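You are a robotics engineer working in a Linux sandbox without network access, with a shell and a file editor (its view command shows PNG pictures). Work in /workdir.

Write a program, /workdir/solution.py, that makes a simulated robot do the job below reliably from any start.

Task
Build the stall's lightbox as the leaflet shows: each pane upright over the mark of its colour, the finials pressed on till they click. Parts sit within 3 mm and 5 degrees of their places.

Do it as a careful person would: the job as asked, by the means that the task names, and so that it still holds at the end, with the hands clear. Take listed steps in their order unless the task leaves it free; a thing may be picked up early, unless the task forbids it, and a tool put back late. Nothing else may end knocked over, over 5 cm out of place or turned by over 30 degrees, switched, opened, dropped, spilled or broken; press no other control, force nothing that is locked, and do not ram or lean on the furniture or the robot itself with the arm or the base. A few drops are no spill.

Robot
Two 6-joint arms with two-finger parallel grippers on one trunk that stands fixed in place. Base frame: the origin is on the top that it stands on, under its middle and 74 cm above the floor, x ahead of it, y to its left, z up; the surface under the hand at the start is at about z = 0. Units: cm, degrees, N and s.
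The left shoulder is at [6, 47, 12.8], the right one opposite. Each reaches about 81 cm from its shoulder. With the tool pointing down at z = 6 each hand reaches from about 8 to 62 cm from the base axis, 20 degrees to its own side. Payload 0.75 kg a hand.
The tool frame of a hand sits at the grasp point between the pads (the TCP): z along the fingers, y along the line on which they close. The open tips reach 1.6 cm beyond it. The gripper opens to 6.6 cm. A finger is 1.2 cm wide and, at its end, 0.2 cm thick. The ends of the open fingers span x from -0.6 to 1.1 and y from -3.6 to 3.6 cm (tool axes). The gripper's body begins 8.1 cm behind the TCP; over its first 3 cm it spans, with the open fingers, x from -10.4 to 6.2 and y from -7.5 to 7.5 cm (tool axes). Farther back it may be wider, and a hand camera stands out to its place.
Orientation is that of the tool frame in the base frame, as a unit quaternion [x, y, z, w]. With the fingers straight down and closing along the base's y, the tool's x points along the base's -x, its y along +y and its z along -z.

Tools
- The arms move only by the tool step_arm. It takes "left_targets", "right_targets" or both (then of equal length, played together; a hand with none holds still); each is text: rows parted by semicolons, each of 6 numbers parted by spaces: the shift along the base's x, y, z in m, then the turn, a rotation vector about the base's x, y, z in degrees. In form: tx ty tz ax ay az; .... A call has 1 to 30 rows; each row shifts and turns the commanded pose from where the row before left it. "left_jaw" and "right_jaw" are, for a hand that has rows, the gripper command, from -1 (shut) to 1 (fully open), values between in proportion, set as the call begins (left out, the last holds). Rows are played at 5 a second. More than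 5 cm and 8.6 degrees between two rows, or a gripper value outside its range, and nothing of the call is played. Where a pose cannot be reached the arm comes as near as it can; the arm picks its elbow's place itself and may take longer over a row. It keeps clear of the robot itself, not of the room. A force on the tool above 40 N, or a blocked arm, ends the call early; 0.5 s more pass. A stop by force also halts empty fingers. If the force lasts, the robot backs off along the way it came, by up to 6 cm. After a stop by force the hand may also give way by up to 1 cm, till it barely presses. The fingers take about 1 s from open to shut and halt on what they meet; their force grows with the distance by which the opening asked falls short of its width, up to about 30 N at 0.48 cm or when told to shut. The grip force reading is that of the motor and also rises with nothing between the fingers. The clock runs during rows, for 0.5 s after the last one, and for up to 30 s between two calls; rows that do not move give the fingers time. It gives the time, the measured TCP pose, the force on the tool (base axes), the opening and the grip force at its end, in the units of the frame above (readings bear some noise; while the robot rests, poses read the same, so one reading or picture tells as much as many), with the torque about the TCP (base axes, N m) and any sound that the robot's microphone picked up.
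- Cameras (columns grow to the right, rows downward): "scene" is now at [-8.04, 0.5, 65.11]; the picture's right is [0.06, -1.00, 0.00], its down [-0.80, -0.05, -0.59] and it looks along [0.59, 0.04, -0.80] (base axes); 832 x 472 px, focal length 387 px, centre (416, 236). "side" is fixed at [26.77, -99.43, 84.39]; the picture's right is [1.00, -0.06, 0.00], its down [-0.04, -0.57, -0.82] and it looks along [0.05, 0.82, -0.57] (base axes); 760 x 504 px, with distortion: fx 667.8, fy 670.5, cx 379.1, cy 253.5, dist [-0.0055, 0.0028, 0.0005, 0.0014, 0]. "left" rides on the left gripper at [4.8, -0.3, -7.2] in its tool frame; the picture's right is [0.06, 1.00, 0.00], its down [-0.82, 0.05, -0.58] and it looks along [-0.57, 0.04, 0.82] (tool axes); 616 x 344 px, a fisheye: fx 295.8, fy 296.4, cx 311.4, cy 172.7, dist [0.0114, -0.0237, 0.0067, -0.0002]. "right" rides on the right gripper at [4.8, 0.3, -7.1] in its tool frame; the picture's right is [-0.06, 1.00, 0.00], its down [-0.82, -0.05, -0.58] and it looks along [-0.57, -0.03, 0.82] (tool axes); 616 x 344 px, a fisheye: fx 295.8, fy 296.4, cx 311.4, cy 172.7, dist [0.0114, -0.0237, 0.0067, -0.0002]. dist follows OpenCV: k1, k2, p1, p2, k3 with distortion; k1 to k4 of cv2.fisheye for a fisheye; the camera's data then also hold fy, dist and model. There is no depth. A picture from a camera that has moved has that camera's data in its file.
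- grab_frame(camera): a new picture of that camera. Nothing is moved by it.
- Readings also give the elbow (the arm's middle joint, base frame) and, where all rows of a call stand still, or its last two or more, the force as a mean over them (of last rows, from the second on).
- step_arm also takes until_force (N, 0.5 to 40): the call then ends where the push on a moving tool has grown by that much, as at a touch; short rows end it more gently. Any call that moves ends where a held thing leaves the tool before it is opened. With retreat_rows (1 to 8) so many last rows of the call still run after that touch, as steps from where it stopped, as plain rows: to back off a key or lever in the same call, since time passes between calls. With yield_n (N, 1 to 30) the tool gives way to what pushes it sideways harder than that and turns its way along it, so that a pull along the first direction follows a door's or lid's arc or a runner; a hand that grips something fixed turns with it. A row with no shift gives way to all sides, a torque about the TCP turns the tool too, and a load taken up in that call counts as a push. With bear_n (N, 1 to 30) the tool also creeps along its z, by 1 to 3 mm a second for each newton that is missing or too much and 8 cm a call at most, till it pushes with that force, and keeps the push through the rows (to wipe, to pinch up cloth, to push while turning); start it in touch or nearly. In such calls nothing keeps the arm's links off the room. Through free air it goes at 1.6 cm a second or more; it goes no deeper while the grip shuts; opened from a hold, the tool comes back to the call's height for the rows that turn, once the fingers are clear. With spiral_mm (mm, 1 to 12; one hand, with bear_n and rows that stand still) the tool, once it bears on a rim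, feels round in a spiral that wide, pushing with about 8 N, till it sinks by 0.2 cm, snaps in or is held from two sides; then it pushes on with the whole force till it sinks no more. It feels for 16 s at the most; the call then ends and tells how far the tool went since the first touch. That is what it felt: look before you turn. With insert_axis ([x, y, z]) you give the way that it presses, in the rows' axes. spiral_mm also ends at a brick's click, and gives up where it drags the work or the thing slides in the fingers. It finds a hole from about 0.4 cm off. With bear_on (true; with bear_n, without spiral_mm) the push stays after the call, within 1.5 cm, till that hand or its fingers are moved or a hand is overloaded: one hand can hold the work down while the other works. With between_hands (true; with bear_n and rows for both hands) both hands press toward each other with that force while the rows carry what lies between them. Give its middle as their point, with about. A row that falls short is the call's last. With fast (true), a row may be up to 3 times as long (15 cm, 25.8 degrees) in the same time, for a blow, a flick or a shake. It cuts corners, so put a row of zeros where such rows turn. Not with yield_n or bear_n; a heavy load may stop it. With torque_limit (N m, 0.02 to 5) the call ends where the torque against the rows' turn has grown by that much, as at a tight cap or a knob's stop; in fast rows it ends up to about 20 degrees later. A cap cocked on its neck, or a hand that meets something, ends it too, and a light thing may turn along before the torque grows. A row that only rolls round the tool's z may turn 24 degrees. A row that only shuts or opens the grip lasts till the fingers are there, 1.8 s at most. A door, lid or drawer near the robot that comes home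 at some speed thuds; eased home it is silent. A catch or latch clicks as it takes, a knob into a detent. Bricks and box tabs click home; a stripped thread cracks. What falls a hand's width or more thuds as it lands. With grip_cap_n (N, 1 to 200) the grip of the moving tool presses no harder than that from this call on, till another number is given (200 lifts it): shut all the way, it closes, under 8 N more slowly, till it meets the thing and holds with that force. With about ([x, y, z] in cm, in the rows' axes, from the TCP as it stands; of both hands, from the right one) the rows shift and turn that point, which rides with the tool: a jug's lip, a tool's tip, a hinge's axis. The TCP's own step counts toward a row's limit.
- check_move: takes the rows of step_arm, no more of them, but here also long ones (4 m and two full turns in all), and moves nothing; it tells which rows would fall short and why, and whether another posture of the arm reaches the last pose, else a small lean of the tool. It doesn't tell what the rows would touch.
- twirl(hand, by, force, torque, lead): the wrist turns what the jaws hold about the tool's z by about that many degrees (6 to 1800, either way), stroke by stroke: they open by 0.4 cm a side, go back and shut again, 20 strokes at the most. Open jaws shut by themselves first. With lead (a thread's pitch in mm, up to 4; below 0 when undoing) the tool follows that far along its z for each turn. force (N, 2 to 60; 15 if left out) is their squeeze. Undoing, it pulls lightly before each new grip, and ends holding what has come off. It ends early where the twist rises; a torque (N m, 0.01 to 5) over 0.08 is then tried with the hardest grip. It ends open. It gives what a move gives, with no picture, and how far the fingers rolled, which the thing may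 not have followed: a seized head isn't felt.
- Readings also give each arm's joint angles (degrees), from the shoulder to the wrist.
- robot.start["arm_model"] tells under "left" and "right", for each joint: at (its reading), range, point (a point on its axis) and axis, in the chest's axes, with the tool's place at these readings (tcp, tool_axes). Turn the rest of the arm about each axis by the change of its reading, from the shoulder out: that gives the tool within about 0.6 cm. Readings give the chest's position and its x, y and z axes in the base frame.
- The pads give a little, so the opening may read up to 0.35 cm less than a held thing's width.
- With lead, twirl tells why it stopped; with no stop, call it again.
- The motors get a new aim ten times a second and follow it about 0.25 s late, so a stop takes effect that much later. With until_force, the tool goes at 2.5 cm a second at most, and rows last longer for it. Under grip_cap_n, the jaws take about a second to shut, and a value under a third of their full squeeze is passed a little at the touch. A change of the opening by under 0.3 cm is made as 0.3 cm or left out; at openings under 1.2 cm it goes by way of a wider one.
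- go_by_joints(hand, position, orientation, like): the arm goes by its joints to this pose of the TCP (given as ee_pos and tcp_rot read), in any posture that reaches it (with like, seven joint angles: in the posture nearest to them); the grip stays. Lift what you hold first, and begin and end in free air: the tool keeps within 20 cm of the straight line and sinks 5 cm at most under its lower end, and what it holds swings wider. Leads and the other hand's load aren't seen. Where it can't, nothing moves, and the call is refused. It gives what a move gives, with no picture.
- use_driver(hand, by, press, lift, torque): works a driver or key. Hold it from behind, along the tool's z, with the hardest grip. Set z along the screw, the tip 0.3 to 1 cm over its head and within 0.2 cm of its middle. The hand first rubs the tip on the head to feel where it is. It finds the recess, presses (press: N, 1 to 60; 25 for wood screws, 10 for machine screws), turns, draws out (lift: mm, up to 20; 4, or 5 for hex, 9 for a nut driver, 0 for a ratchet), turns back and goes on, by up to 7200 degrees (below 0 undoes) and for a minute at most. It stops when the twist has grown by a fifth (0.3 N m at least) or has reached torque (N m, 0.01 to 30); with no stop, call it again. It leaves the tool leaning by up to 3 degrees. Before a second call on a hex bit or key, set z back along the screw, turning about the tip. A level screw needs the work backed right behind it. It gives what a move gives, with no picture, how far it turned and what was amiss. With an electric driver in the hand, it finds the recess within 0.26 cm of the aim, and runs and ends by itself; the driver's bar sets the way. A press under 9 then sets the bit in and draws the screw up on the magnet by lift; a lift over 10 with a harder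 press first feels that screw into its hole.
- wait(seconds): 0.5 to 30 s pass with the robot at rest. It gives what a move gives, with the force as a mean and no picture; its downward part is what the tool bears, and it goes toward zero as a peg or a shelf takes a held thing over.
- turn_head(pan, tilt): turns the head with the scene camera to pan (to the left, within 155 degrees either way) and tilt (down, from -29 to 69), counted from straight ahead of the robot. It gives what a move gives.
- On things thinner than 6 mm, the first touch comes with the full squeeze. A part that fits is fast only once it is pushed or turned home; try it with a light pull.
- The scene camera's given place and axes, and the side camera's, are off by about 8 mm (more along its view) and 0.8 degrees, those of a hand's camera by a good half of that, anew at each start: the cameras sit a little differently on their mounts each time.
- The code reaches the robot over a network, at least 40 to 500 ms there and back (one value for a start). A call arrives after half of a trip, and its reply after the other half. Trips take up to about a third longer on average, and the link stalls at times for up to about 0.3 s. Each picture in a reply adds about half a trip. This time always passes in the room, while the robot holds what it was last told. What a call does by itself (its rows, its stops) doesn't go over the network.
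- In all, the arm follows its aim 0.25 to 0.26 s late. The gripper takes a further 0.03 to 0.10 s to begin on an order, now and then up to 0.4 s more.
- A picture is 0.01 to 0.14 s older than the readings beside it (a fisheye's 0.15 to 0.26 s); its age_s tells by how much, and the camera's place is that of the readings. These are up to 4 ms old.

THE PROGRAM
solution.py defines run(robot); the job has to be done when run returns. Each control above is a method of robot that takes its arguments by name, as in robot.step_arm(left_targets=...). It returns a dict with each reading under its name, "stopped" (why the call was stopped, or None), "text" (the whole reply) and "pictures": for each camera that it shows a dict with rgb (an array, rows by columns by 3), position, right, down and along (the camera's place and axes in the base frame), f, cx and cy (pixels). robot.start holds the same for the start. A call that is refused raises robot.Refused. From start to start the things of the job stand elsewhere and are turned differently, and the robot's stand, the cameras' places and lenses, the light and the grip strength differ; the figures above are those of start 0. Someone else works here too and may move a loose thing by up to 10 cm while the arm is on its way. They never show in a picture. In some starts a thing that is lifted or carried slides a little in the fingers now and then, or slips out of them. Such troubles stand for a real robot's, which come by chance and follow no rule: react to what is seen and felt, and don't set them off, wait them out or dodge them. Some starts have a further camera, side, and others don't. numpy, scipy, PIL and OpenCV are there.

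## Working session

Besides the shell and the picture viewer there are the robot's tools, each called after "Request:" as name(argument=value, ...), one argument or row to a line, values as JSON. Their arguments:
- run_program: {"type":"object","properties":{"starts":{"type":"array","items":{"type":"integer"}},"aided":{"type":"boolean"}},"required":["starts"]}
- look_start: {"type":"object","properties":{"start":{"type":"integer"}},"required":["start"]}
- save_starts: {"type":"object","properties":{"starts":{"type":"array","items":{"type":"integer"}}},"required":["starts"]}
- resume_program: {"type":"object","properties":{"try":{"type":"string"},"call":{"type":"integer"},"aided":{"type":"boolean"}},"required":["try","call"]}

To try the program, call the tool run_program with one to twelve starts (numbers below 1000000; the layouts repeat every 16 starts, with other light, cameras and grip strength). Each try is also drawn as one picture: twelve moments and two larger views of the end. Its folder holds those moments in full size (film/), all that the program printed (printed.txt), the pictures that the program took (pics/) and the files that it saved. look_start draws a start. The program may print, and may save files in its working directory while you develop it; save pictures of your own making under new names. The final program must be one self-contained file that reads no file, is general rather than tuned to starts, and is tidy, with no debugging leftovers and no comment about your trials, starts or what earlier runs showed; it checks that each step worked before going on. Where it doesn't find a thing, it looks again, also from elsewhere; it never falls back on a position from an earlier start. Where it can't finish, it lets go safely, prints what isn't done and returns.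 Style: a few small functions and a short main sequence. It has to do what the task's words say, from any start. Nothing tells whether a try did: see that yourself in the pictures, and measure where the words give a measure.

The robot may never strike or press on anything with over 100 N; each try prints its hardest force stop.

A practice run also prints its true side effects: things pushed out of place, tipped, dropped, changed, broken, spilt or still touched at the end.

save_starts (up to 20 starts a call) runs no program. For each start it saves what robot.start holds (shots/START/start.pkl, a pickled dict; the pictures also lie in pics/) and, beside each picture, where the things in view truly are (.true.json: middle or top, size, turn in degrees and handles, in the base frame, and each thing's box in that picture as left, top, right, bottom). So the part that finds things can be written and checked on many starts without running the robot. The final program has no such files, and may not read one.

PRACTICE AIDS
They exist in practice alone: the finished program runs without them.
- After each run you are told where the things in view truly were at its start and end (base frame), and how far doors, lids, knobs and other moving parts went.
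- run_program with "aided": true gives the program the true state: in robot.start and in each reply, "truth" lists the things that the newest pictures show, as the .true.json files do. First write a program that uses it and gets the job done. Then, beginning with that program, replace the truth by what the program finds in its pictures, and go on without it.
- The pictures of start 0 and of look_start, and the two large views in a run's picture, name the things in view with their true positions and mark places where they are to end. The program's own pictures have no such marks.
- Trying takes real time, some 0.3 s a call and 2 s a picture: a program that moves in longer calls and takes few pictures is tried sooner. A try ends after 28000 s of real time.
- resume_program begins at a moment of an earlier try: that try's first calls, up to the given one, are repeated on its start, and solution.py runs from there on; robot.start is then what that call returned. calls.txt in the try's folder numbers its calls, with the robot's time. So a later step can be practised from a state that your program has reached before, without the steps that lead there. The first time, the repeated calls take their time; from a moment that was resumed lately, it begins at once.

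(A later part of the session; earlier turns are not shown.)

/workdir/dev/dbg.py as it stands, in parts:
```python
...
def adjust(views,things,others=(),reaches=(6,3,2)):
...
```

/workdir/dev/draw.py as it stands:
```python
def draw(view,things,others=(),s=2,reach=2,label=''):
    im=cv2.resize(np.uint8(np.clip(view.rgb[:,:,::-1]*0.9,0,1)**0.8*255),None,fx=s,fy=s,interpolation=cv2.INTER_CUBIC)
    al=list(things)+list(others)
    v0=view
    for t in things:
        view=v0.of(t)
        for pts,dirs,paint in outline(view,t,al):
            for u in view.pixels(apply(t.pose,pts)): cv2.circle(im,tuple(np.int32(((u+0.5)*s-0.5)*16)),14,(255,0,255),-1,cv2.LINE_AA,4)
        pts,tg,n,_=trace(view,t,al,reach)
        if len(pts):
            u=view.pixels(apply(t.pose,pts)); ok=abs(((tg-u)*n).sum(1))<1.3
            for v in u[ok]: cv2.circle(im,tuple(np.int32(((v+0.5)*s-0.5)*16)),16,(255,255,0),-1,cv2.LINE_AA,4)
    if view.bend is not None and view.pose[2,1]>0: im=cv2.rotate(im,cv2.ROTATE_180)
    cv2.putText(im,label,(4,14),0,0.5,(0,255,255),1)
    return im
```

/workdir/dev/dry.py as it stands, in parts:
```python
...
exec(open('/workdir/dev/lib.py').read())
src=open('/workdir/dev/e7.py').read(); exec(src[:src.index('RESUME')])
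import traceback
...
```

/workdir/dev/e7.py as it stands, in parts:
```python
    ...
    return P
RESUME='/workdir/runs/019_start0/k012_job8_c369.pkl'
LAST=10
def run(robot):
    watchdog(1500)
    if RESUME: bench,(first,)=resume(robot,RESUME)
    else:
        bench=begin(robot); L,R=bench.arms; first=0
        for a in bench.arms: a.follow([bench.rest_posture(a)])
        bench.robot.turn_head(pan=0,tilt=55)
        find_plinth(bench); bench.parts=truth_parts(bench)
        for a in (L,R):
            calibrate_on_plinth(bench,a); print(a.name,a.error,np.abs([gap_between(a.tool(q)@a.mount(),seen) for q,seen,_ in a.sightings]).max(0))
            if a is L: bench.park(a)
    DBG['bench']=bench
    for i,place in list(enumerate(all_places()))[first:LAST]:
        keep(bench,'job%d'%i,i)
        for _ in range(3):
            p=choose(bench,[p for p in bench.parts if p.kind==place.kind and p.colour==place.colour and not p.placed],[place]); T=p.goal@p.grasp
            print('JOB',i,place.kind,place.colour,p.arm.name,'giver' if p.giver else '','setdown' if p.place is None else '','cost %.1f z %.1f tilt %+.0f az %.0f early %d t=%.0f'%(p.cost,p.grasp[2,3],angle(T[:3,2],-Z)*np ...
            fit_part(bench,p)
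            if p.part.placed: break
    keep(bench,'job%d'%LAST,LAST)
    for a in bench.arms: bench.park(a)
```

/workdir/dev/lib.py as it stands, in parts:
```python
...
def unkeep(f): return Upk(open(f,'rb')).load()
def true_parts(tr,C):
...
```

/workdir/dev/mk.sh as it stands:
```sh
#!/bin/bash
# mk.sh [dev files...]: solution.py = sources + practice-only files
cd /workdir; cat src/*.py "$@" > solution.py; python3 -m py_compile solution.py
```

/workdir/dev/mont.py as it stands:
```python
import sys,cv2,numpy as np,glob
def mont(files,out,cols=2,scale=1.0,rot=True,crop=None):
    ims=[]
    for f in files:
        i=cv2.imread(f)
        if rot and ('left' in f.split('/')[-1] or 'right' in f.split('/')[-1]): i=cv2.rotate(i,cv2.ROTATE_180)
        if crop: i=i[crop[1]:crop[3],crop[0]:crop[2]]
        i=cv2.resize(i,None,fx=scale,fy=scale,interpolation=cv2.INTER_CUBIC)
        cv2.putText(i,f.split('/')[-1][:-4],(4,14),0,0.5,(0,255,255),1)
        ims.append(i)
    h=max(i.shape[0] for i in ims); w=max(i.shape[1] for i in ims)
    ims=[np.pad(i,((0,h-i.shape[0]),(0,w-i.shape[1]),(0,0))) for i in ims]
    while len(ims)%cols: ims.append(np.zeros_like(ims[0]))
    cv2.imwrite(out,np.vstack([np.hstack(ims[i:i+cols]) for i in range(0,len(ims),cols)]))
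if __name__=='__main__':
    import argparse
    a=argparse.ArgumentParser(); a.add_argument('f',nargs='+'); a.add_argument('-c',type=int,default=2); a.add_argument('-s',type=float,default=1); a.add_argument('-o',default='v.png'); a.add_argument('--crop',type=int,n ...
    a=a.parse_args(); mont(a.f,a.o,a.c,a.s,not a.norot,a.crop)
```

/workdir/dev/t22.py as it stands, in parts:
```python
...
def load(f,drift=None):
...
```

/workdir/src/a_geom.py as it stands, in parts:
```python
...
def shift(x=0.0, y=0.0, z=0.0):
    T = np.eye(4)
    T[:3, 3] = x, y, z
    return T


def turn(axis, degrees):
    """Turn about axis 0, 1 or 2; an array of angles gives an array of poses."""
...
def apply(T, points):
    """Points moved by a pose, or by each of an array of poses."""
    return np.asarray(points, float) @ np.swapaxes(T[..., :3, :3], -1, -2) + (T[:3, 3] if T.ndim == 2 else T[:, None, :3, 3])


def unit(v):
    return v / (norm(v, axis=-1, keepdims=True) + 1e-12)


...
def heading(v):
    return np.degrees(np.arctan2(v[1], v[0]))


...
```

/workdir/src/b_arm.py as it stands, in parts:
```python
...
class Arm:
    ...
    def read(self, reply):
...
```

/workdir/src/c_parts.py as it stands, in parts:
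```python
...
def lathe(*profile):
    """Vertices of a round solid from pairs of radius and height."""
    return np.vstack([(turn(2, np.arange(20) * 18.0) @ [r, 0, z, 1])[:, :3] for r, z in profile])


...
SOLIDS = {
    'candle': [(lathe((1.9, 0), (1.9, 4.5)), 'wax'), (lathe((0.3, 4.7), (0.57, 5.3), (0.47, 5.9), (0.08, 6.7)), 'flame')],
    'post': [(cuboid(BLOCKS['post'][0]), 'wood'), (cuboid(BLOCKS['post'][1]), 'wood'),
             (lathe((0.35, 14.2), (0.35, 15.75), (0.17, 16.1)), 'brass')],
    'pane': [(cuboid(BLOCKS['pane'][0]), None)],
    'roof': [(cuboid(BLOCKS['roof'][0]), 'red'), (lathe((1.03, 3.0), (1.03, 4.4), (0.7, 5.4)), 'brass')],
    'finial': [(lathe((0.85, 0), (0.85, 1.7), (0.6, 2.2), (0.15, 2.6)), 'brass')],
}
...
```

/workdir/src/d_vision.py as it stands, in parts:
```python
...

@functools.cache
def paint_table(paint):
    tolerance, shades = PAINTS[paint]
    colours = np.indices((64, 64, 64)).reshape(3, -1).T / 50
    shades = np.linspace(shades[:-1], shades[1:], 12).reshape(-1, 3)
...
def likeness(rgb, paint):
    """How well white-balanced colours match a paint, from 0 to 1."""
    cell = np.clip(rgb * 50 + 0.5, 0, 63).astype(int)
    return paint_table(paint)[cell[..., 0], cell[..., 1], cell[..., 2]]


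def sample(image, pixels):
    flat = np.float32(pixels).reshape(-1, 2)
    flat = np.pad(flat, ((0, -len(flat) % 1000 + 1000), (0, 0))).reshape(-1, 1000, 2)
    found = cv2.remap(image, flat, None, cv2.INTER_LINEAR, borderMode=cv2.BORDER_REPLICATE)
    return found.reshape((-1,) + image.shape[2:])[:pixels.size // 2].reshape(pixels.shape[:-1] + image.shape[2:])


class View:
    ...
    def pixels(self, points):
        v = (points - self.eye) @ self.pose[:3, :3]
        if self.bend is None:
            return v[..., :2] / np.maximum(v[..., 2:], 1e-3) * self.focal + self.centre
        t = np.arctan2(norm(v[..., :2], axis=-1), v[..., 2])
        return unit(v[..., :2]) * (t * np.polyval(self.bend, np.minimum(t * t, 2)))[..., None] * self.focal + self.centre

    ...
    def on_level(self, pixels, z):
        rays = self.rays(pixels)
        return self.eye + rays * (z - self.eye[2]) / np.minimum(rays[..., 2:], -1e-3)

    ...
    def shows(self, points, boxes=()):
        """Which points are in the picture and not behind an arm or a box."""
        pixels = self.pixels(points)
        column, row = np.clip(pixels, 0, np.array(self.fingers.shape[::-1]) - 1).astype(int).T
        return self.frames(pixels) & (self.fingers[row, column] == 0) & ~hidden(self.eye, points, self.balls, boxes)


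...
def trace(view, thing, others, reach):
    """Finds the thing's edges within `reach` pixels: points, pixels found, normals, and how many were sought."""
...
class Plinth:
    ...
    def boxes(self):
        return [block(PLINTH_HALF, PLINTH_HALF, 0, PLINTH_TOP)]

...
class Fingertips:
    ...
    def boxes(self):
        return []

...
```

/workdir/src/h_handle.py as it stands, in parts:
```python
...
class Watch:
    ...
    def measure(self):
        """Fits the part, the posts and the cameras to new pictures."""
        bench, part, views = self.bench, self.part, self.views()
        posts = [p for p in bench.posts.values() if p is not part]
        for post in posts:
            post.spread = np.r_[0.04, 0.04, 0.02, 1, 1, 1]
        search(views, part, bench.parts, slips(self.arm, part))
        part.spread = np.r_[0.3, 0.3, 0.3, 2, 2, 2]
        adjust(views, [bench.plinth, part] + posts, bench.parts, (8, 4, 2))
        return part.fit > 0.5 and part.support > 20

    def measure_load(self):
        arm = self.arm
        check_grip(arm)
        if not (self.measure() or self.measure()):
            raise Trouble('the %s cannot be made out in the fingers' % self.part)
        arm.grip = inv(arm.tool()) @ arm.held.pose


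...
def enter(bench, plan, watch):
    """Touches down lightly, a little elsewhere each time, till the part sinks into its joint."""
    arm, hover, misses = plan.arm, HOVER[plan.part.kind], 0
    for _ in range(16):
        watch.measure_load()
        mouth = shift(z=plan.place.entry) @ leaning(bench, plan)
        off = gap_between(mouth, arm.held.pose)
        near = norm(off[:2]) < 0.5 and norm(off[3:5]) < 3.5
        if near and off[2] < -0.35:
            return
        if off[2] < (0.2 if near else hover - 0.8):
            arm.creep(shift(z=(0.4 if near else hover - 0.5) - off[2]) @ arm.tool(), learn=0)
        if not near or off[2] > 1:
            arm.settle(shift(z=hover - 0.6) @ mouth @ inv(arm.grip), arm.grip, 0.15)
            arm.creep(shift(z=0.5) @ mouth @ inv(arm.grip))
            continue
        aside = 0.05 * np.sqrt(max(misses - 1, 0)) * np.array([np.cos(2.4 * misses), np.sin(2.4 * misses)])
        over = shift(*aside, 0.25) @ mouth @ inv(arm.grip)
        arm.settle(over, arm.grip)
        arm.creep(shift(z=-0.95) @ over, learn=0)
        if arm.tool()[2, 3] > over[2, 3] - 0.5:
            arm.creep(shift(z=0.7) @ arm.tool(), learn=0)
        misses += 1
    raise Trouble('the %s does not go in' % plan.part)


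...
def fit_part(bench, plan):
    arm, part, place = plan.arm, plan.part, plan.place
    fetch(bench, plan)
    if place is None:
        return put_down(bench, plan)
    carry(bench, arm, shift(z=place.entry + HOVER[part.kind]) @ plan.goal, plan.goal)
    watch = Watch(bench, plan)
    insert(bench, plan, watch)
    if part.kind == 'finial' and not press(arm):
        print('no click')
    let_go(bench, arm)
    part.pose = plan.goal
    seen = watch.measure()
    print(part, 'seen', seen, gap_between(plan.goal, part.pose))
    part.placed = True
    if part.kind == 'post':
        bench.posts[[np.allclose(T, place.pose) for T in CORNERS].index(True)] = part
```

View /workdir/v.png

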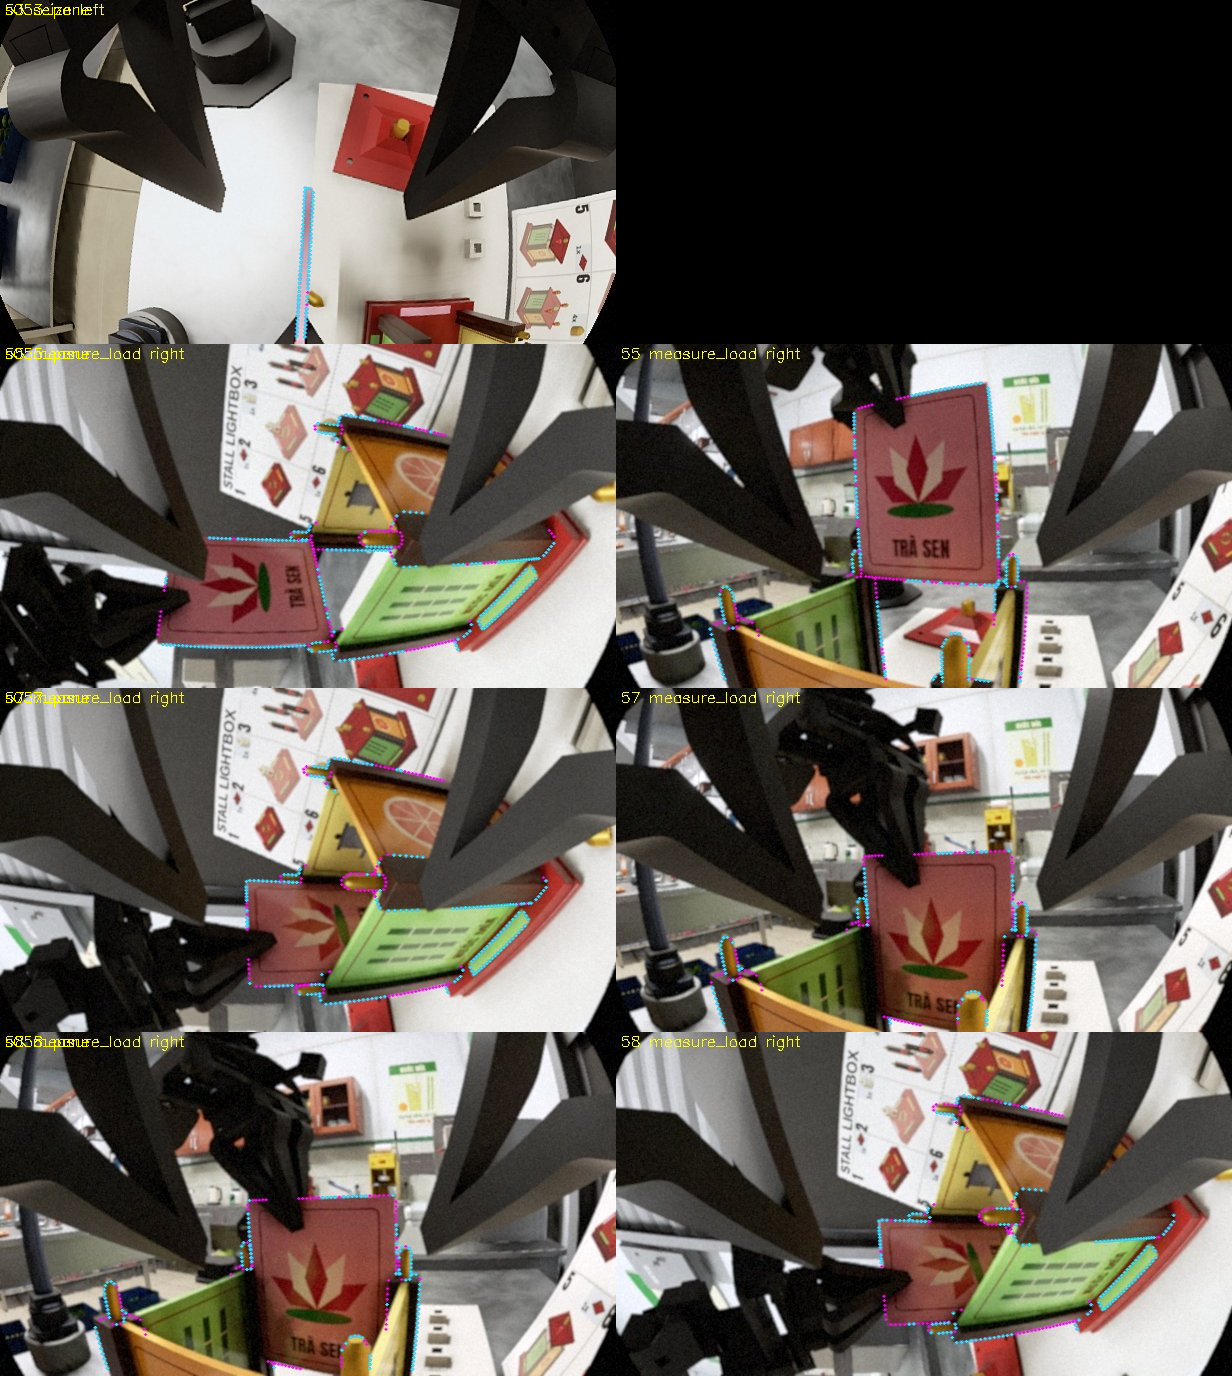

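```bash
cd /workdir; cat > dev/t28.py <<'EOF'
exec(open('/workdir/dev/lib.py').read())
# colours of panes' borders in the saved views
import collections as co
got=co.defaultdict(list)
for f in sorted(glob.glob('/workdir/runs/0[12]*/v*_*.pkl'))[-120:]:
    try: b,tr,C,(vs,things,before)=unkeep(f)
    except Exception as e: continue
    for v in vs:
        v.rgb=np.float32(v.rgb); v.pose=v.fitted
        for p in b.parts:
            if p.kind!='pane' or (p not in things and not p.placed): continue
            pts=np.array([[0,y,z] for y in (-3.7,3.7) for z in np.arange(3,11.)]+[[0,y,11.] for y in range(-3,4)])
            P=apply(p.pose,pts); ok=v.shows(P,[x for o in b.parts if o is not p for x in o.boxes()])
            if ok.sum()>6 and abs(unit(P[0]-v.eye)@p.pose[:3,0])>0.35: got[p.colour].append(np.median(sample(v.rgb,v.pixels(P[ok])),0))
for k,c in got.items():
    c=np.array(c); c=c[np.argsort(c.sum(1))]; print(k,len(c)); print(np.c_[c,likeness(c,k)][np.linspace(0,len(c)-1,9).astype(int)])
EOF
timeout 200 python3 dev/t28.py; cat /tmp/a.txt | tail -2
```

```text
orange 119
[[0.29 0.08 0.05 0.  ]
 [0.59 0.32 0.09 0.96]
 [0.66 0.34 0.08 0.76]
 [0.73 0.43 0.2  0.78]
 [0.75 0.45 0.23 0.72]
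 [0.88 0.56 0.17 0.85]
 [0.88 0.6  0.2  1.  ]
 [0.92 0.66 0.24 1.  ]
 [1.01 0.79 0.29 1.  ]]
green 19
[[0.25 0.27 0.07 0.54]
 [0.24 0.32 0.06 0.73]
 [0.3  0.37 0.15 0.92]
 [0.32 0.41 0.16 0.91]
 [0.49 0.62 0.34 0.8 ]
 [0.59 0.8  0.41 1.  ]
 [0.6  0.8  0.43 0.98]
 [0.62 0.83 0.43 0.99]
 [0.7  0.92 0.49 1.  ]]
yellow 42
[[0.26 0.25 0.22 0.  ]
 [0.61 0.58 0.34 0.75]
 [0.76 0.64 0.3  0.86]
 [0.84 0.65 0.49 0.32]
 [0.88 0.82 0.4  1.  ]
 [0.93 0.89 0.5  1.  ]
 [0.94 0.91 0.51 1.  ]
 [0.95 0.91 0.52 0.95]
 [0.97 0.95 0.53 0.97]]
pink 26
[[0.45 0.18 0.16 0.  ]
 [0.47 0.21 0.18 0.07]
 [0.45 0.24 0.25 0.51]
 [0.48 0.24 0.25 0.49]
 [0.94 0.67 0.75 0.88]
 [0.97 0.73 0.87 0.89]
 [0.98 0.76 0.89 0.74]
 [0.98 0.76 0.9  0.74]
 [0.97 0.77 0.91 0.67]]
12 y-3 can L 1.6/10 | pos L 3.2/50 | pos L 2.9/20 | pos L 3.1/50 | pos L 2.1/30 | ora R 1.8/20 | gre R 1.8/20 | yel R 3.0/40e1 | pin R 4.2/60e2 | roo L 2.4/30 | fin R 2.3/70 | fin R 2.4/70 | fin_R 4.6/40 | fin R 1.9/50 | fin_R 5.4/40 | fin L 2.0/50 cpu 51s robot 1070s
13 y-3 can R 1.4/0 | pos L 3.2/50 | pos L 2.9/20 | pos L 3.1/50 | pos L 2.1/30 | ora R 1.8/20 | gre R 1.8/20 | yel R 3.0/40e1 | pin R 4.2/60e2 | roo L 2.4/30 | fin R 1.9/50 | fin R 2.4/70 | fin R 3.4/80 | fin_L 4.3/30 | fin L 1.8/50 cpu 39s robot 1044s
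```

```bash
cd /workdir; python3 - <<'EOF'
p='src/d_vision.py'; s=open(p).read()
a=s.index("    'pink':"); b=s.index("}\n\n\n@functools")
s=s[:a]+'''    'pink': (0.15, [(0.35, 0.13, 0.12), (0.5, 0.27, 0.3), (0.95, 0.64, 0.76), (1.04, 0.84, 0.97)]),
    'yellow': (0.18, [(0.44, 0.3, 0.11), (0.62, 0.54, 0.26), (0.95, 0.88, 0.47), (1.1, 1.06, 0.72)]),
    'orange': (0.18, [(0.42, 0.19, 0.04), (0.66, 0.38, 0.11), (0.97, 0.7, 0.24), (1.12, 0.92, 0.44)]),
    'green': (0.2, [(0.22, 0.28, 0.07), (0.55, 0.76, 0.35), (0.86, 1.03, 0.64)]),
'''+s[b:]
open(p,'w').write(s)
p='src/h_handle.py'; s=open(p).read()
s=s.replace("        watch.measure_load()\n        print('splay'","        watch.measure()\n        print('splay'")
s=s.replace("return part.fit > 0.5 and part.support > 20","return part.fit > 0.4 and part.support > 20")
open(p,'w').write(s)
EOF
dev/mk.sh dev/draw.py dev/dbg.py dev/e7.py
```

```text
(no output)
```

Request:
resume_program(
  try="019_start0",
  call=369,
  aided=true,
)

```text
start 0: the program ran to its end; ended at 934 s after 106 calls; force stops 0; side effects: none; picture: runs/022_start0/film.png
truly, at the start (base frame, cm): green lightbox pane middle [46.5, -30.5, 7.1], turned -90.0 degrees; orange lightbox pane middle [35.0, -30.5, 7.1], turned -90.0 degrees; yellow lightbox pane middle [35.0, -17.0, 7.1], turned -90.0 degrees; pink lightbox pane middle [46.5, -17.0, 7.1], turned -90.0 degrees; grooved post middle [45.3, 35.0, 9.0], turned -180.0 degrees; grooved post middle [45.3, 29.0, 9.0], turned 90.0 degrees; grooved post middle [45.3, 23.0, 9.0], turned -180.0 degrees; grooved post middle [45.3, 17.0, 9.0], turned 90.0 degrees; battery candle middle [24.9, -13.4, 4.2], turned -102.0 degrees; lightbox roof middle [32.4, 33.0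, 3.5], turned 78.0 degrees; brass finial middle [30.4, -8.9, 1.6], turned 132.0 degrees; brass finial middle [22.4, 9.6, 1.6], turned 58.0 degrees; brass finial middle [28.8, -21.8, 1.6], turned 16.0 degrees; brass finial middle [30.0, -27.1, 1.6], turned -136.0 degrees; lightbox plinth middle [36.8, 2.0, 2.8], turned -90.0 degrees; lightbox board middle [36.8, 2.0, 1.5], turned -90.0 degrees
truly, at the end (base frame, cm): green lightbox pane middle [31.3, 2.0, 10.1], turned -90.0 degrees; orange lightbox pane middle [36.8, -3.4, 10.1], turned -180.0 degrees; yellow lightbox pane middle [42.3, 2.0, 10.1], turned -90.0 degrees; pink lightbox pane middle [36.8, 7.5, 10.1], turned 0.0 degrees; grooved post middle [31.3, 7.5, 10.3], turned -90.0 degrees; grooved post middle [31.3, -3.5, 10.3], turned 0.0 degrees; grooved post middle [42.3, -3.5, 10.3], turned 90.0 degrees; grooved post middle [42.3, 7.5, 10.3], turned -179.0 degrees; lightbox roof middle [36.8, 1.9, 19.2], turned 0.0 degrees; brass finial middle [30.4, -8.9, 1.6], turned 132.0 degrees; brass finial middle [22.4, 9.6, 1.6], turned 58.0 degrees; brass finial middle [28.8, -21.8, 1.6], turned 16.0 degrees; brass finial middle [30.0, -27.1, 1.6], turned -136.0 degrees; orange t-shirt middle [33.7, -50.8, 3.2], its own corners (two of the hem, then the upper outer ends) [[33.3, -42.9, 0.1], [34.1, -50.1, 0.1], [23.9, -55.7, 0.1], [41.4, -45.3, 0.1]], the middle of its top edge [31.4, -59.2, 0.5], 20% lying open
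JOB 8 pane pink left giver  cost 4.2 z 11.4 tilt +20 az -0 early 0 t=0
 [52] #372 seize pink pane true [  9.7 -19.    7.1] yaw -90 tilt 2 | est-true [0.14 0.17 0.03] yaw -0.1 tilt 1.7 fit 0.85/50 moved [-0.34  0.03  0.   -0.1   1.7  -0.2 ]
 [53] #384 seize pink pane true [-16.3  11.9  19.8] yaw -89 tilt 1 | est-true [ 0.2  -0.3   0.52] yaw 1.2 tilt 0.5 fit 0.98/123 moved [ 0.17 -0.07  0.01 -0.14 -0.79 -0.27]
 [54] #400 measure_load pink pane true [-0.4  5.5 25. ] yaw 0 tilt 3 | est-true [0.19 0.13 0.03] yaw 90.0 tilt 2.7 fit 0.95/220 moved [ 0.06  0.08 -0.05 -0.25  0.56 -0.14]
 [55] #408 measure_load pink pane true [-0.4  5.6 23.1] yaw 0 tilt 0 | est-true [ 0.18  0.07 -0.02] yaw 89.4 tilt 0.6 fit 0.94/235 moved [ 0.07  0.   -0.06 -0.01  0.18  0.05]
 [56] #416 measure_load pink pane true [-0.3  5.7 22. ] yaw 1 tilt 1 | est-true [ 0.1   0.16 -0.07] yaw 90.6 tilt 0.3 fit 0.87/207 moved [ 0.05 -0.02 -0.11  0.06  0.59  0.1 ]
 [57] #426 insert pink pane true [-0.2  5.4 14.9] yaw 0 tilt 0 | est-true [ 0.17  0.22 -0.08] yaw 90.0 tilt 0.6 fit 0.70/81 moved [ 0.13  0.07 -0.16 -0.46 -0.15  0.1 ]
splay 0.31633728214485224
 [58] #437 fit_part pink pane true [-0.1  5.5 10.1] yaw 0 tilt 0 | est-true [ 0.54 -0.13  0.07] yaw 90.0 tilt 0.4 fit 1.00/60 moved [ 0.21 -0.04 -0.02  0.33  0.16 -0.02]
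pink pane seen True [ 0.45 -0.05  0.02  0.33 -0.12 -0.02]
JOB 9 roof None left   cost 1.9 z 5.0 tilt -20 az -60 early 0 t=840
 [59] #440 seize roof true [-4.4 31.   3.5] yaw 78 tilt 0 | est-true [ 0.12 -0.07  0.  ] yaw 77.7 tilt 0.1 fit 0.96/142 moved [ 0.01  0.01  0.01  0.01 -0.07 -0.07]
 [60] #453 measure_load roof true [ 0.   0.3 21.9] yaw -1 tilt 2 | est-true [-0.1  -0.05 -0.04] yaw -0.7 tilt 1.7 fit 0.70/315 moved [-0.2  -0.02 -0.07  1.4   1.11 -0.55]
 [61] #463 measure_load roof true [-0.1  0.1 20.6] yaw 0 tilt 1 | est-true [-0.15 -0.19  0.11] yaw -0.6 tilt 0.2 fit 0.83/387 moved [-0.25 -0.18  0.06  0.76  0.71 -0.26]
 [62] #473 fit_part roof true [ 0.  -0.1 19.2] yaw 0 tilt 0 | est-true [-0.15 -0.29  0.14] yaw -0.5 tilt 0.3 fit 0.78/369 moved [-0.25 -0.31 -0.    0.05  0.19 -0.45]
roof seen True [-0.15 -0.4   0.14 -0.26  0.01 -0.46]
```

```bash
cd /workdir; python3 dev/mont.py runs/022_start0/s06[012]*.jpg -c 1 --norot; ls runs/022_start0 | grep ^k
```

```text
k013_job8_c369.pkl
k014_job9_c437.pkl
k015_job10_c473.pkl
```

View /workdir/v.png

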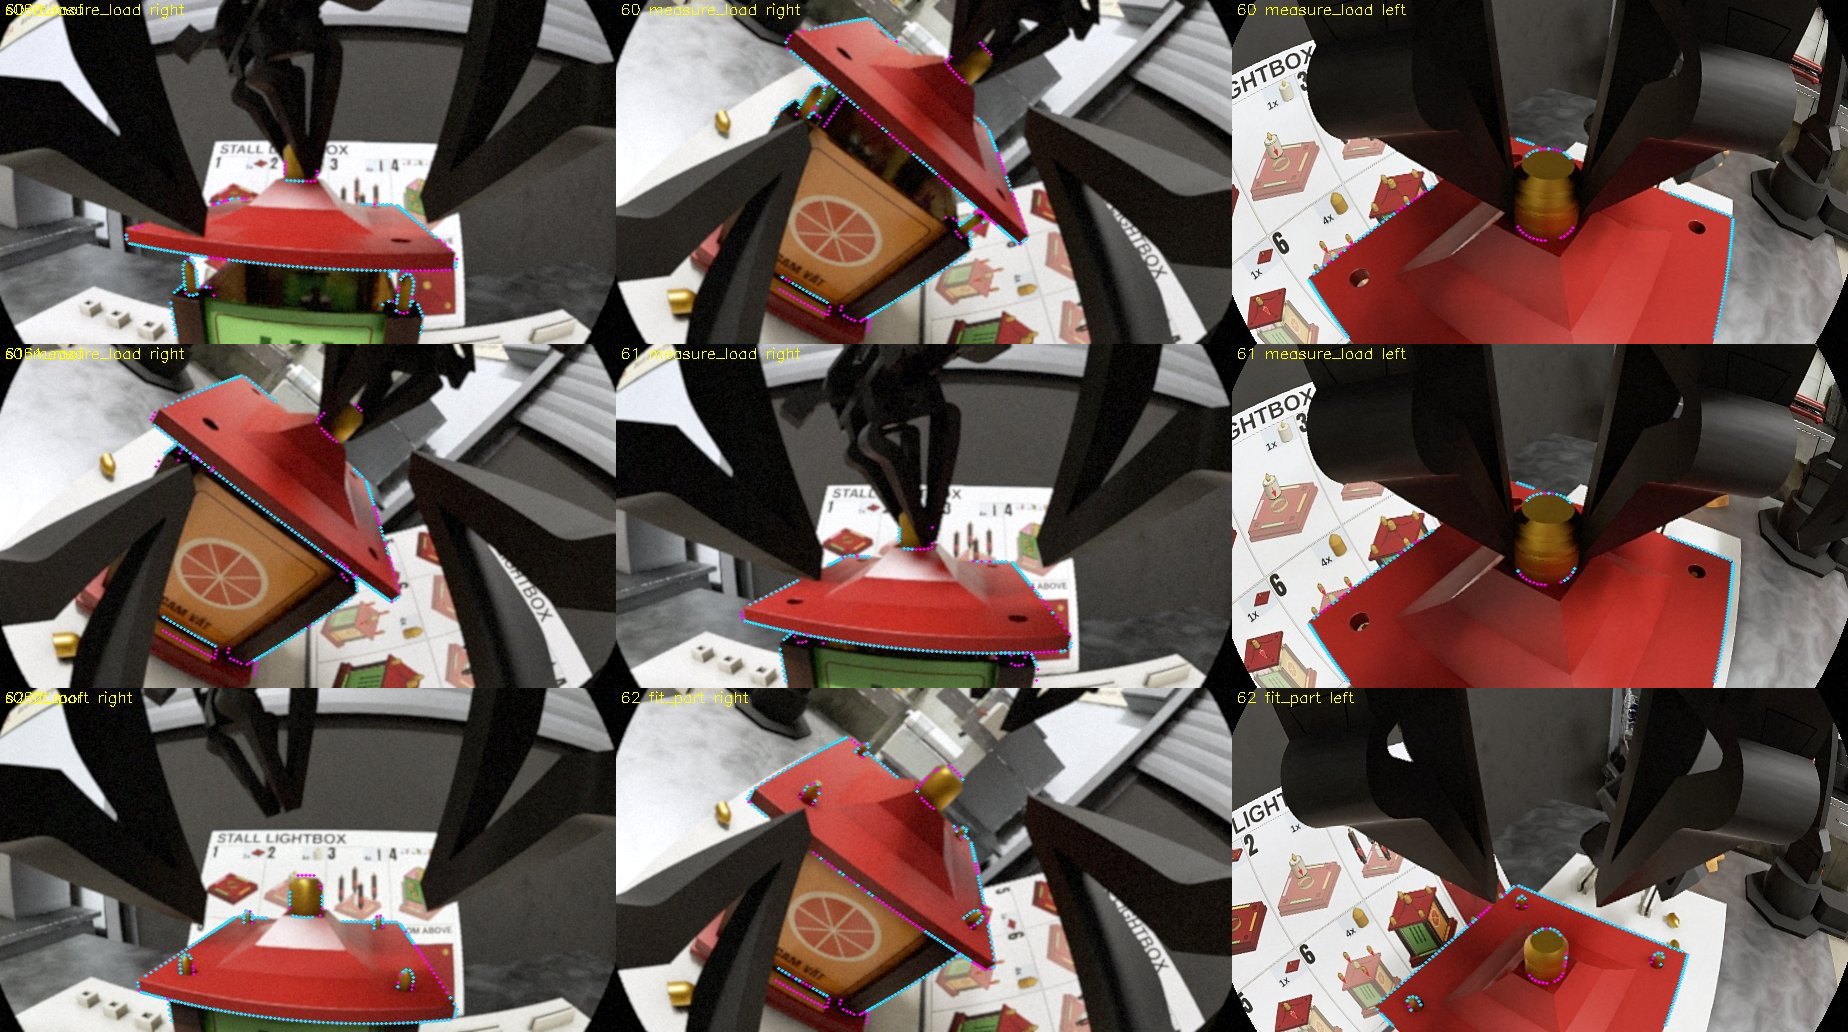

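```bash
cd /workdir; python3 - <<'EOF'
p='dev/e7.py'; s=open(p).read()
s=s.replace("019_start0/k012_job8_c369.pkl","022_start0/k015_job10_c473.pkl").replace("LAST=10","LAST=12")
open(p,'w').write(s)
EOF
dev/mk.sh dev/draw.py dev/dbg.py dev/e7.py
```

```text
(no output)
```

Request:
resume_program(
  try="022_start0",
  call=473,
  aided=true,
)

```text
start 0: the program crashed; ended at 931 s after 2 calls; force stops 0; side effects: none; picture: runs/023_start0/film.png
truly, at the start (base frame, cm): green lightbox pane middle [46.5, -30.5, 7.1], turned -90.0 degrees; orange lightbox pane middle [35.0, -30.5, 7.1], turned -90.0 degrees; yellow lightbox pane middle [35.0, -17.0, 7.1], turned -90.0 degrees; pink lightbox pane middle [46.5, -17.0, 7.1], turned -90.0 degrees; grooved post middle [45.3, 35.0, 9.0], turned -180.0 degrees; grooved post middle [45.3, 29.0, 9.0], turned 90.0 degrees; grooved post middle [45.3, 23.0, 9.0], turned -180.0 degrees; grooved post middle [45.3, 17.0, 9.0], turned 90.0 degrees; battery candle middle [24.9, -13.4, 4.2], turned -102.0 degrees; lightbox roof middle [32.4, 33.0, 3.5], turned 78.0 degrees; brass finial middle [30.4, -8.9, 1.6], turned 132.0 degrees; brass finial middle [22.4, 9.6, 1.6], turned 58.0 degrees; brass finial middle [28.8, -21.8, 1.6], turned 16.0 degrees; brass finial middle [30.0, -27.1, 1.6], turned -136.0 degrees; lightbox plinth middle [36.8, 2.0, 2.8], turned -90.0 degrees; lightbox board middle [36.8, 2.0, 1.5], turned -90.0 degrees
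truly, at the end (base frame, cm): green lightbox pane middle [31.3, 2.0, 10.1], turned -90.0 degrees; orange lightbox pane middle [36.8, -3.4, 10.1], turned -180.0 degrees; yellow lightbox pane middle [42.3, 2.0, 10.1], turned -90.0 degrees; pink lightbox pane middle [36.8, 7.5, 10.1], turned 0.0 degrees; grooved post middle [31.3, 7.5, 10.3], turned -90.0 degrees; grooved post middle [31.3, -3.5, 10.3], turned 0.0 degrees; grooved post middle [42.3, -3.5, 10.3], turned 90.0 degrees; grooved post middle [42.3, 7.5, 10.3], turned -179.0 degrees; lightbox roof middle [36.8, 1.9, 19.2], turned 0.0 degrees; brass finial middle [30.4, -8.9, 1.6], turned 132.0 degrees; brass finial middle [22.4, 9.6, 1.6], turned 58.0 degrees; brass finial middle [28.8, -21.8, 1.6], turned 16.0 degrees; brass finial middle [30.0, -27.1, 1.6], turned -136.0 degrees; lightbox board middle [36.8, 2.0, 1.5], turned -90.0 degrees; lightbox plinth middle [36.8, 2.0, 2.8], turned -90.0 degrees; orange t-shirt middle [33.7, -50.8, 3.2], its own corners (two of the hem, then the upper outer ends) [[33.3, -42.9, 0.1], [34.1, -50.1, 0.1], [23.9, -55.7, 0.1], [41.4, -45.3, 0.1]], the middle of its top edge [31.4, -59.2, 0.5], 20% lying open
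JOB 10 finial None right   cost 2.4 z 2.2 tilt -50 az 90 early 0 t=0
 [63] #475 seize finial true [ -8.  -23.8   1.6] yaw 16 tilt 89 | est-true [ 0.66  0.86 -0.04] yaw -152.8 tilt 90.2 fit 0.31/12 moved [-0.02  0.24 -0.   -0.07  0.14 -1.38]
Traceback (most recent call last):
  File "solution.py", line 1426, in run
    fit_part(bench,p)
    ~~~~~~~~^^^^^^^^^
  File "solution.py", line 1288, in fit_part
    fetch(bench, plan)
    ~~~~~^^^^^^^^^^^^^
  File "solution.py", line 1119, in fetch
    return pick(bench, plan.arm, plan.part, plan.grasp)
  File "solution.py", line 1103, in pick
    seize(bench, arm, part, grasp)
    ~~~~~^^^^^^^^^^^^^^^^^^^^^^^^^
  File "solution.py", line 1088, in seize
    sight(bench, arm, part)
    ~~~~~^^^^^^^^^^^^^^^^^^
  File "solution.py", line 1074, in sight
    raise Trouble('the %s is not where it was' % part)
<run_path>.Trouble: the finial is not where it was
```

```bash
cd /workdir; ls runs/023_start0/pics; python3 dev/mont.py runs/023_start0/s063*.jpg -c 1 --norot -s 2; grep -n "def truth_parts" -A10 dev/dbg.py | head -14; python3 - <<'EOF'
import json
for t in json.load(open('/workdir/shots/0/pics/000_scene.true.json'))['things']:
    if 'finial' in t['name']: print(t)
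EOF
```

```text
533_left.json
533_left.png
535_right.json
535_right.png
44:def truth_parts(bench):
45-    out=[]
46-    for t in bench.robot.start['truth']:
47-        k=t['name'].split()[-1]
48-        if k not in BLOCKS: continue
49-        c=np.array(t['centre'])-[bench.robot.C[0],bench.robot.C[1],0]
50-        if k=='finial': T=shift(*c)@turn(2,t['yaw'])@turn(1,90)@shift(z=-1.3)
51-        else: T=shift(*c)@turn(2,t['yaw']+(90 if k=='pane' else 0))@shift(z=-t['size'][2]/2)
52-        out.append(Part(k,T,t['name'].split()[0] if k=='pane' else None))
53-    return out
54-def begin(robot):
{'name': 'brass finial', 'centre': [30.4, -8.9, 1.6], 'size': [1.7, 1.7, 2.6], 'yaw': 132.0, 'tilt': 89, 'foot_top_z': [0.8, 2.5], 'box': [472, 270, 485, 283]}
{'name': 'brass finial', 'centre': [22.4, 9.6, 1.6], 'size': [1.7, 1.7, 2.6], 'yaw': 58.0, 'tilt': 89, 'foot_top_z': [0.8, 2.5], 'box': [368, 303, 381, 318]}
{'name': 'brass finial', 'centre': [28.8, -21.8, 1.6], 'size': [1.7, 1.7, 2.6], 'yaw': 16.0, 'tilt': 89, 'foot_top_z': [0.8, 2.5], 'box': [537, 281, 553, 292]}
{'name': 'brass finial', 'centre': [30.0, -27.1, 1.6], 'size': [1.7, 1.7, 2.6], 'yaw': -136.0, 'tilt': 89, 'foot_top_z': [0.8, 2.5], 'box': [568, 274, 582, 287]}
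```

View /workdir/v.png

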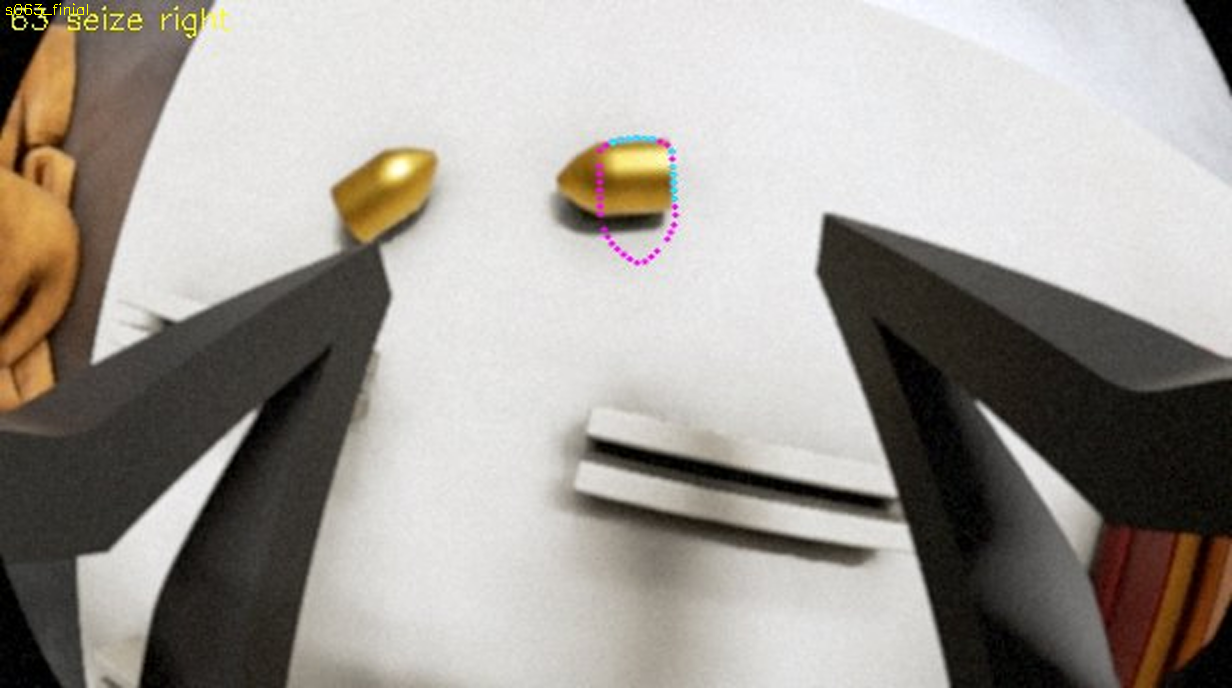

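```bash
cd /workdir; sed -i "s/T=shift(\*c)@turn(2,t\['yaw'\])@turn(1,90)/T=shift(*c)@turn(2,t['yaw']-90)@turn(1,90)/" dev/dbg.py dev/lib.py
cat > /tmp/t.py <<'EOF'
exec(open('/workdir/dev/lib.py').read())
b,tr,C,(vs,things,before)=unkeep('/workdir/runs/023_start0/v063_finial.pkl')
v=vs[0]; v.rgb=np.float32(v.rgb); v.maps={}
def px(x,y): return [615-(x+0.5)/2+0.5,343-(y+0.5)/2+0.5]
for z in (1.6,2.0,2.4,2.8): print(z,v.on_level(np.array([px(592,408),px(575,488),px(590,436),px(582,462),px(895,470)]),z)[:,:2].ravel())
F=[p for p in true_parts(tr,C) if p.kind=='finial']
for prof in [((0.85,0),(0.85,1.7),(0.6,2.2),(0.15,2.6)),((0.85,0),(0.85,1.5),(0.62,2.05),(0.1,2.6)),((0.85,0),(0.85,1.6),(0.55,2.15),(0.12,2.6)),((0.85,0),(0.85,1.4),(0.7,1.9),(0.15,2.6))]:
    SOLIDS['finial']=[(lathe(*prof),'brass')]; G=[p for p in F if p.pose[1,3]<-20]
    for g in G: g.spread=np.r_[0.5,0.5,0.3,1,1,5]
    adjust([v],G)
    for g in G:
        pts,tg,n,_=trace(v,g,[],3); m=((tg-v.pixels(apply(g.pose,pts)))*n).sum(1); print(prof,g.fit,'rms %.2f mean %.2f'%(m.std(),m.mean()),apply(g.pose,[0,0,1.3]),heading(g.pose[:3,2]))
im=draw(v,G,s=4); cv2.imwrite('/workdir/v.png',im[200:560,600:1450])
EOF
python3 /tmp/t.py
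```

```text
1.6 [ -5.66 -22.53  -7.57 -22.56  -6.29 -22.62  -6.92 -22.58  -5.69 -30.21]
2.0 [ -5.58 -22.51  -7.43 -22.54  -6.19 -22.6   -6.81 -22.56  -5.61 -29.95]
2.4 [ -5.5  -22.5   -7.29 -22.52  -6.09 -22.59  -6.69 -22.55  -5.53 -29.7 ]
2.8 [ -5.42 -22.48  -7.15 -22.51  -5.99 -22.57  -6.57 -22.53  -5.45 -29.44]
((0.85, 0), (0.85, 1.7), (0.6, 2.2), (0.15, 2.6)) 0.9473684210526315 rms 0.40 mean -0.06 [ -7.92 -23.63   1.51] -74.04758685808021
((0.85, 0), (0.85, 1.7), (0.6, 2.2), (0.15, 2.6)) 0.9142857142857143 rms 0.66 mean -0.16 [ -6.75 -29.01   1.5 ] 134.37586049390754
((0.85, 0), (0.85, 1.5), (0.62, 2.05), (0.1, 2.6)) 0.8857142857142857 rms 0.36 mean -0.02 [ -7.86 -23.63   1.67] -74.16435762238854
((0.85, 0), (0.85, 1.5), (0.62, 2.05), (0.1, 2.6)) 0.8275862068965517 rms 0.90 mean -0.08 [ -6.74 -28.89   1.65] 135.53488862561792
((0.85, 0), (0.85, 1.6), (0.55, 2.15), (0.12, 2.6)) 0.8888888888888888 rms 0.23 mean -0.07 [ -7.85 -23.63   1.68] -73.63383243824589
((0.85, 0), (0.85, 1.6), (0.55, 2.15), (0.12, 2.6)) 0.8214285714285714 rms 0.29 mean 0.01 [ -6.73 -28.89   1.67] 135.32152893204534
((0.85, 0), (0.85, 1.4), (0.7, 1.9), (0.15, 2.6)) 0.8947368421052632 rms 0.50 mean -0.12 [ -7.84 -23.64   1.71] -73.40854538400625
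((0.85, 0), (0.85, 1.4), (0.7, 1.9), (0.15, 2.6)) 0.8709677419354839 rms 0.71 mean -0.01 [ -6.72 -28.86   1.7 ] 135.16123588488568
```

View /workdir/v.png

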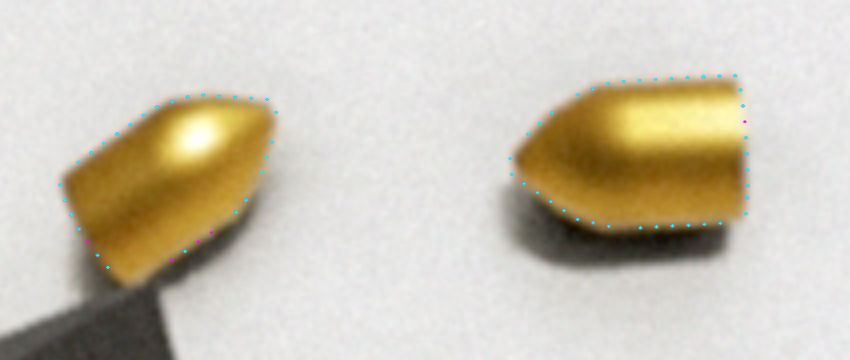

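```bash
cd /workdir; sed -i "s/lathe((0.85, 0), (0.85, 1.7), (0.6, 2.2), (0.15, 2.6))/lathe((0.85, 0), (0.85, 1.6), (0.55, 2.15), (0.12, 2.6))/" src/c_parts.py
cat > /tmp/t.py <<'EOF'
exec(open('/workdir/dev/lib.py').read())
b,tr,C,(vs,things,before)=unkeep('/workdir/runs/023_start0/v063_finial.pkl')
v=vs[0]
def px(x,y): return [x/2,y/2]
for z in (1.6,2.0,2.4,2.8): print(z,v.on_level(np.array([px(592,408),px(575,488),px(590,436),px(582,462),px(895,470)]),z)[:,:2].ravel())
EOF
python3 /tmp/t.py
python3 - <<'EOF'
p='/workdir/dev/e7.py'; s=open(p).read()
s=s.replace("    DBG['bench']=bench\n","""    DBG['bench']=bench
    if 'c473' in RESUME:
        for p in bench.parts:
            if p.kind=='finial': c=apply(p.pose,[0,0,1.3]); p.pose=shift(*c)@turn(2,-90)@shift(*-c)@p.pose
""")
open(p,'w').write(s)
EOF
dev/mk.sh dev/draw.py dev/dbg.py dev/e7.py
```

```text
1.6 [ -2.67 -22.89  -0.88 -22.86  -2.07 -22.79  -1.47 -22.84  -2.72 -15.76]
2.0 [ -2.68 -22.86  -0.95 -22.84  -2.1  -22.77  -1.52 -22.81  -2.73 -15.96]
2.4 [ -2.7  -22.83  -1.02 -22.81  -2.13 -22.75  -1.57 -22.79  -2.74 -16.15]
2.8 [ -2.71 -22.81  -1.08 -22.78  -2.16 -22.72  -1.62 -22.76  -2.75 -16.35]
```

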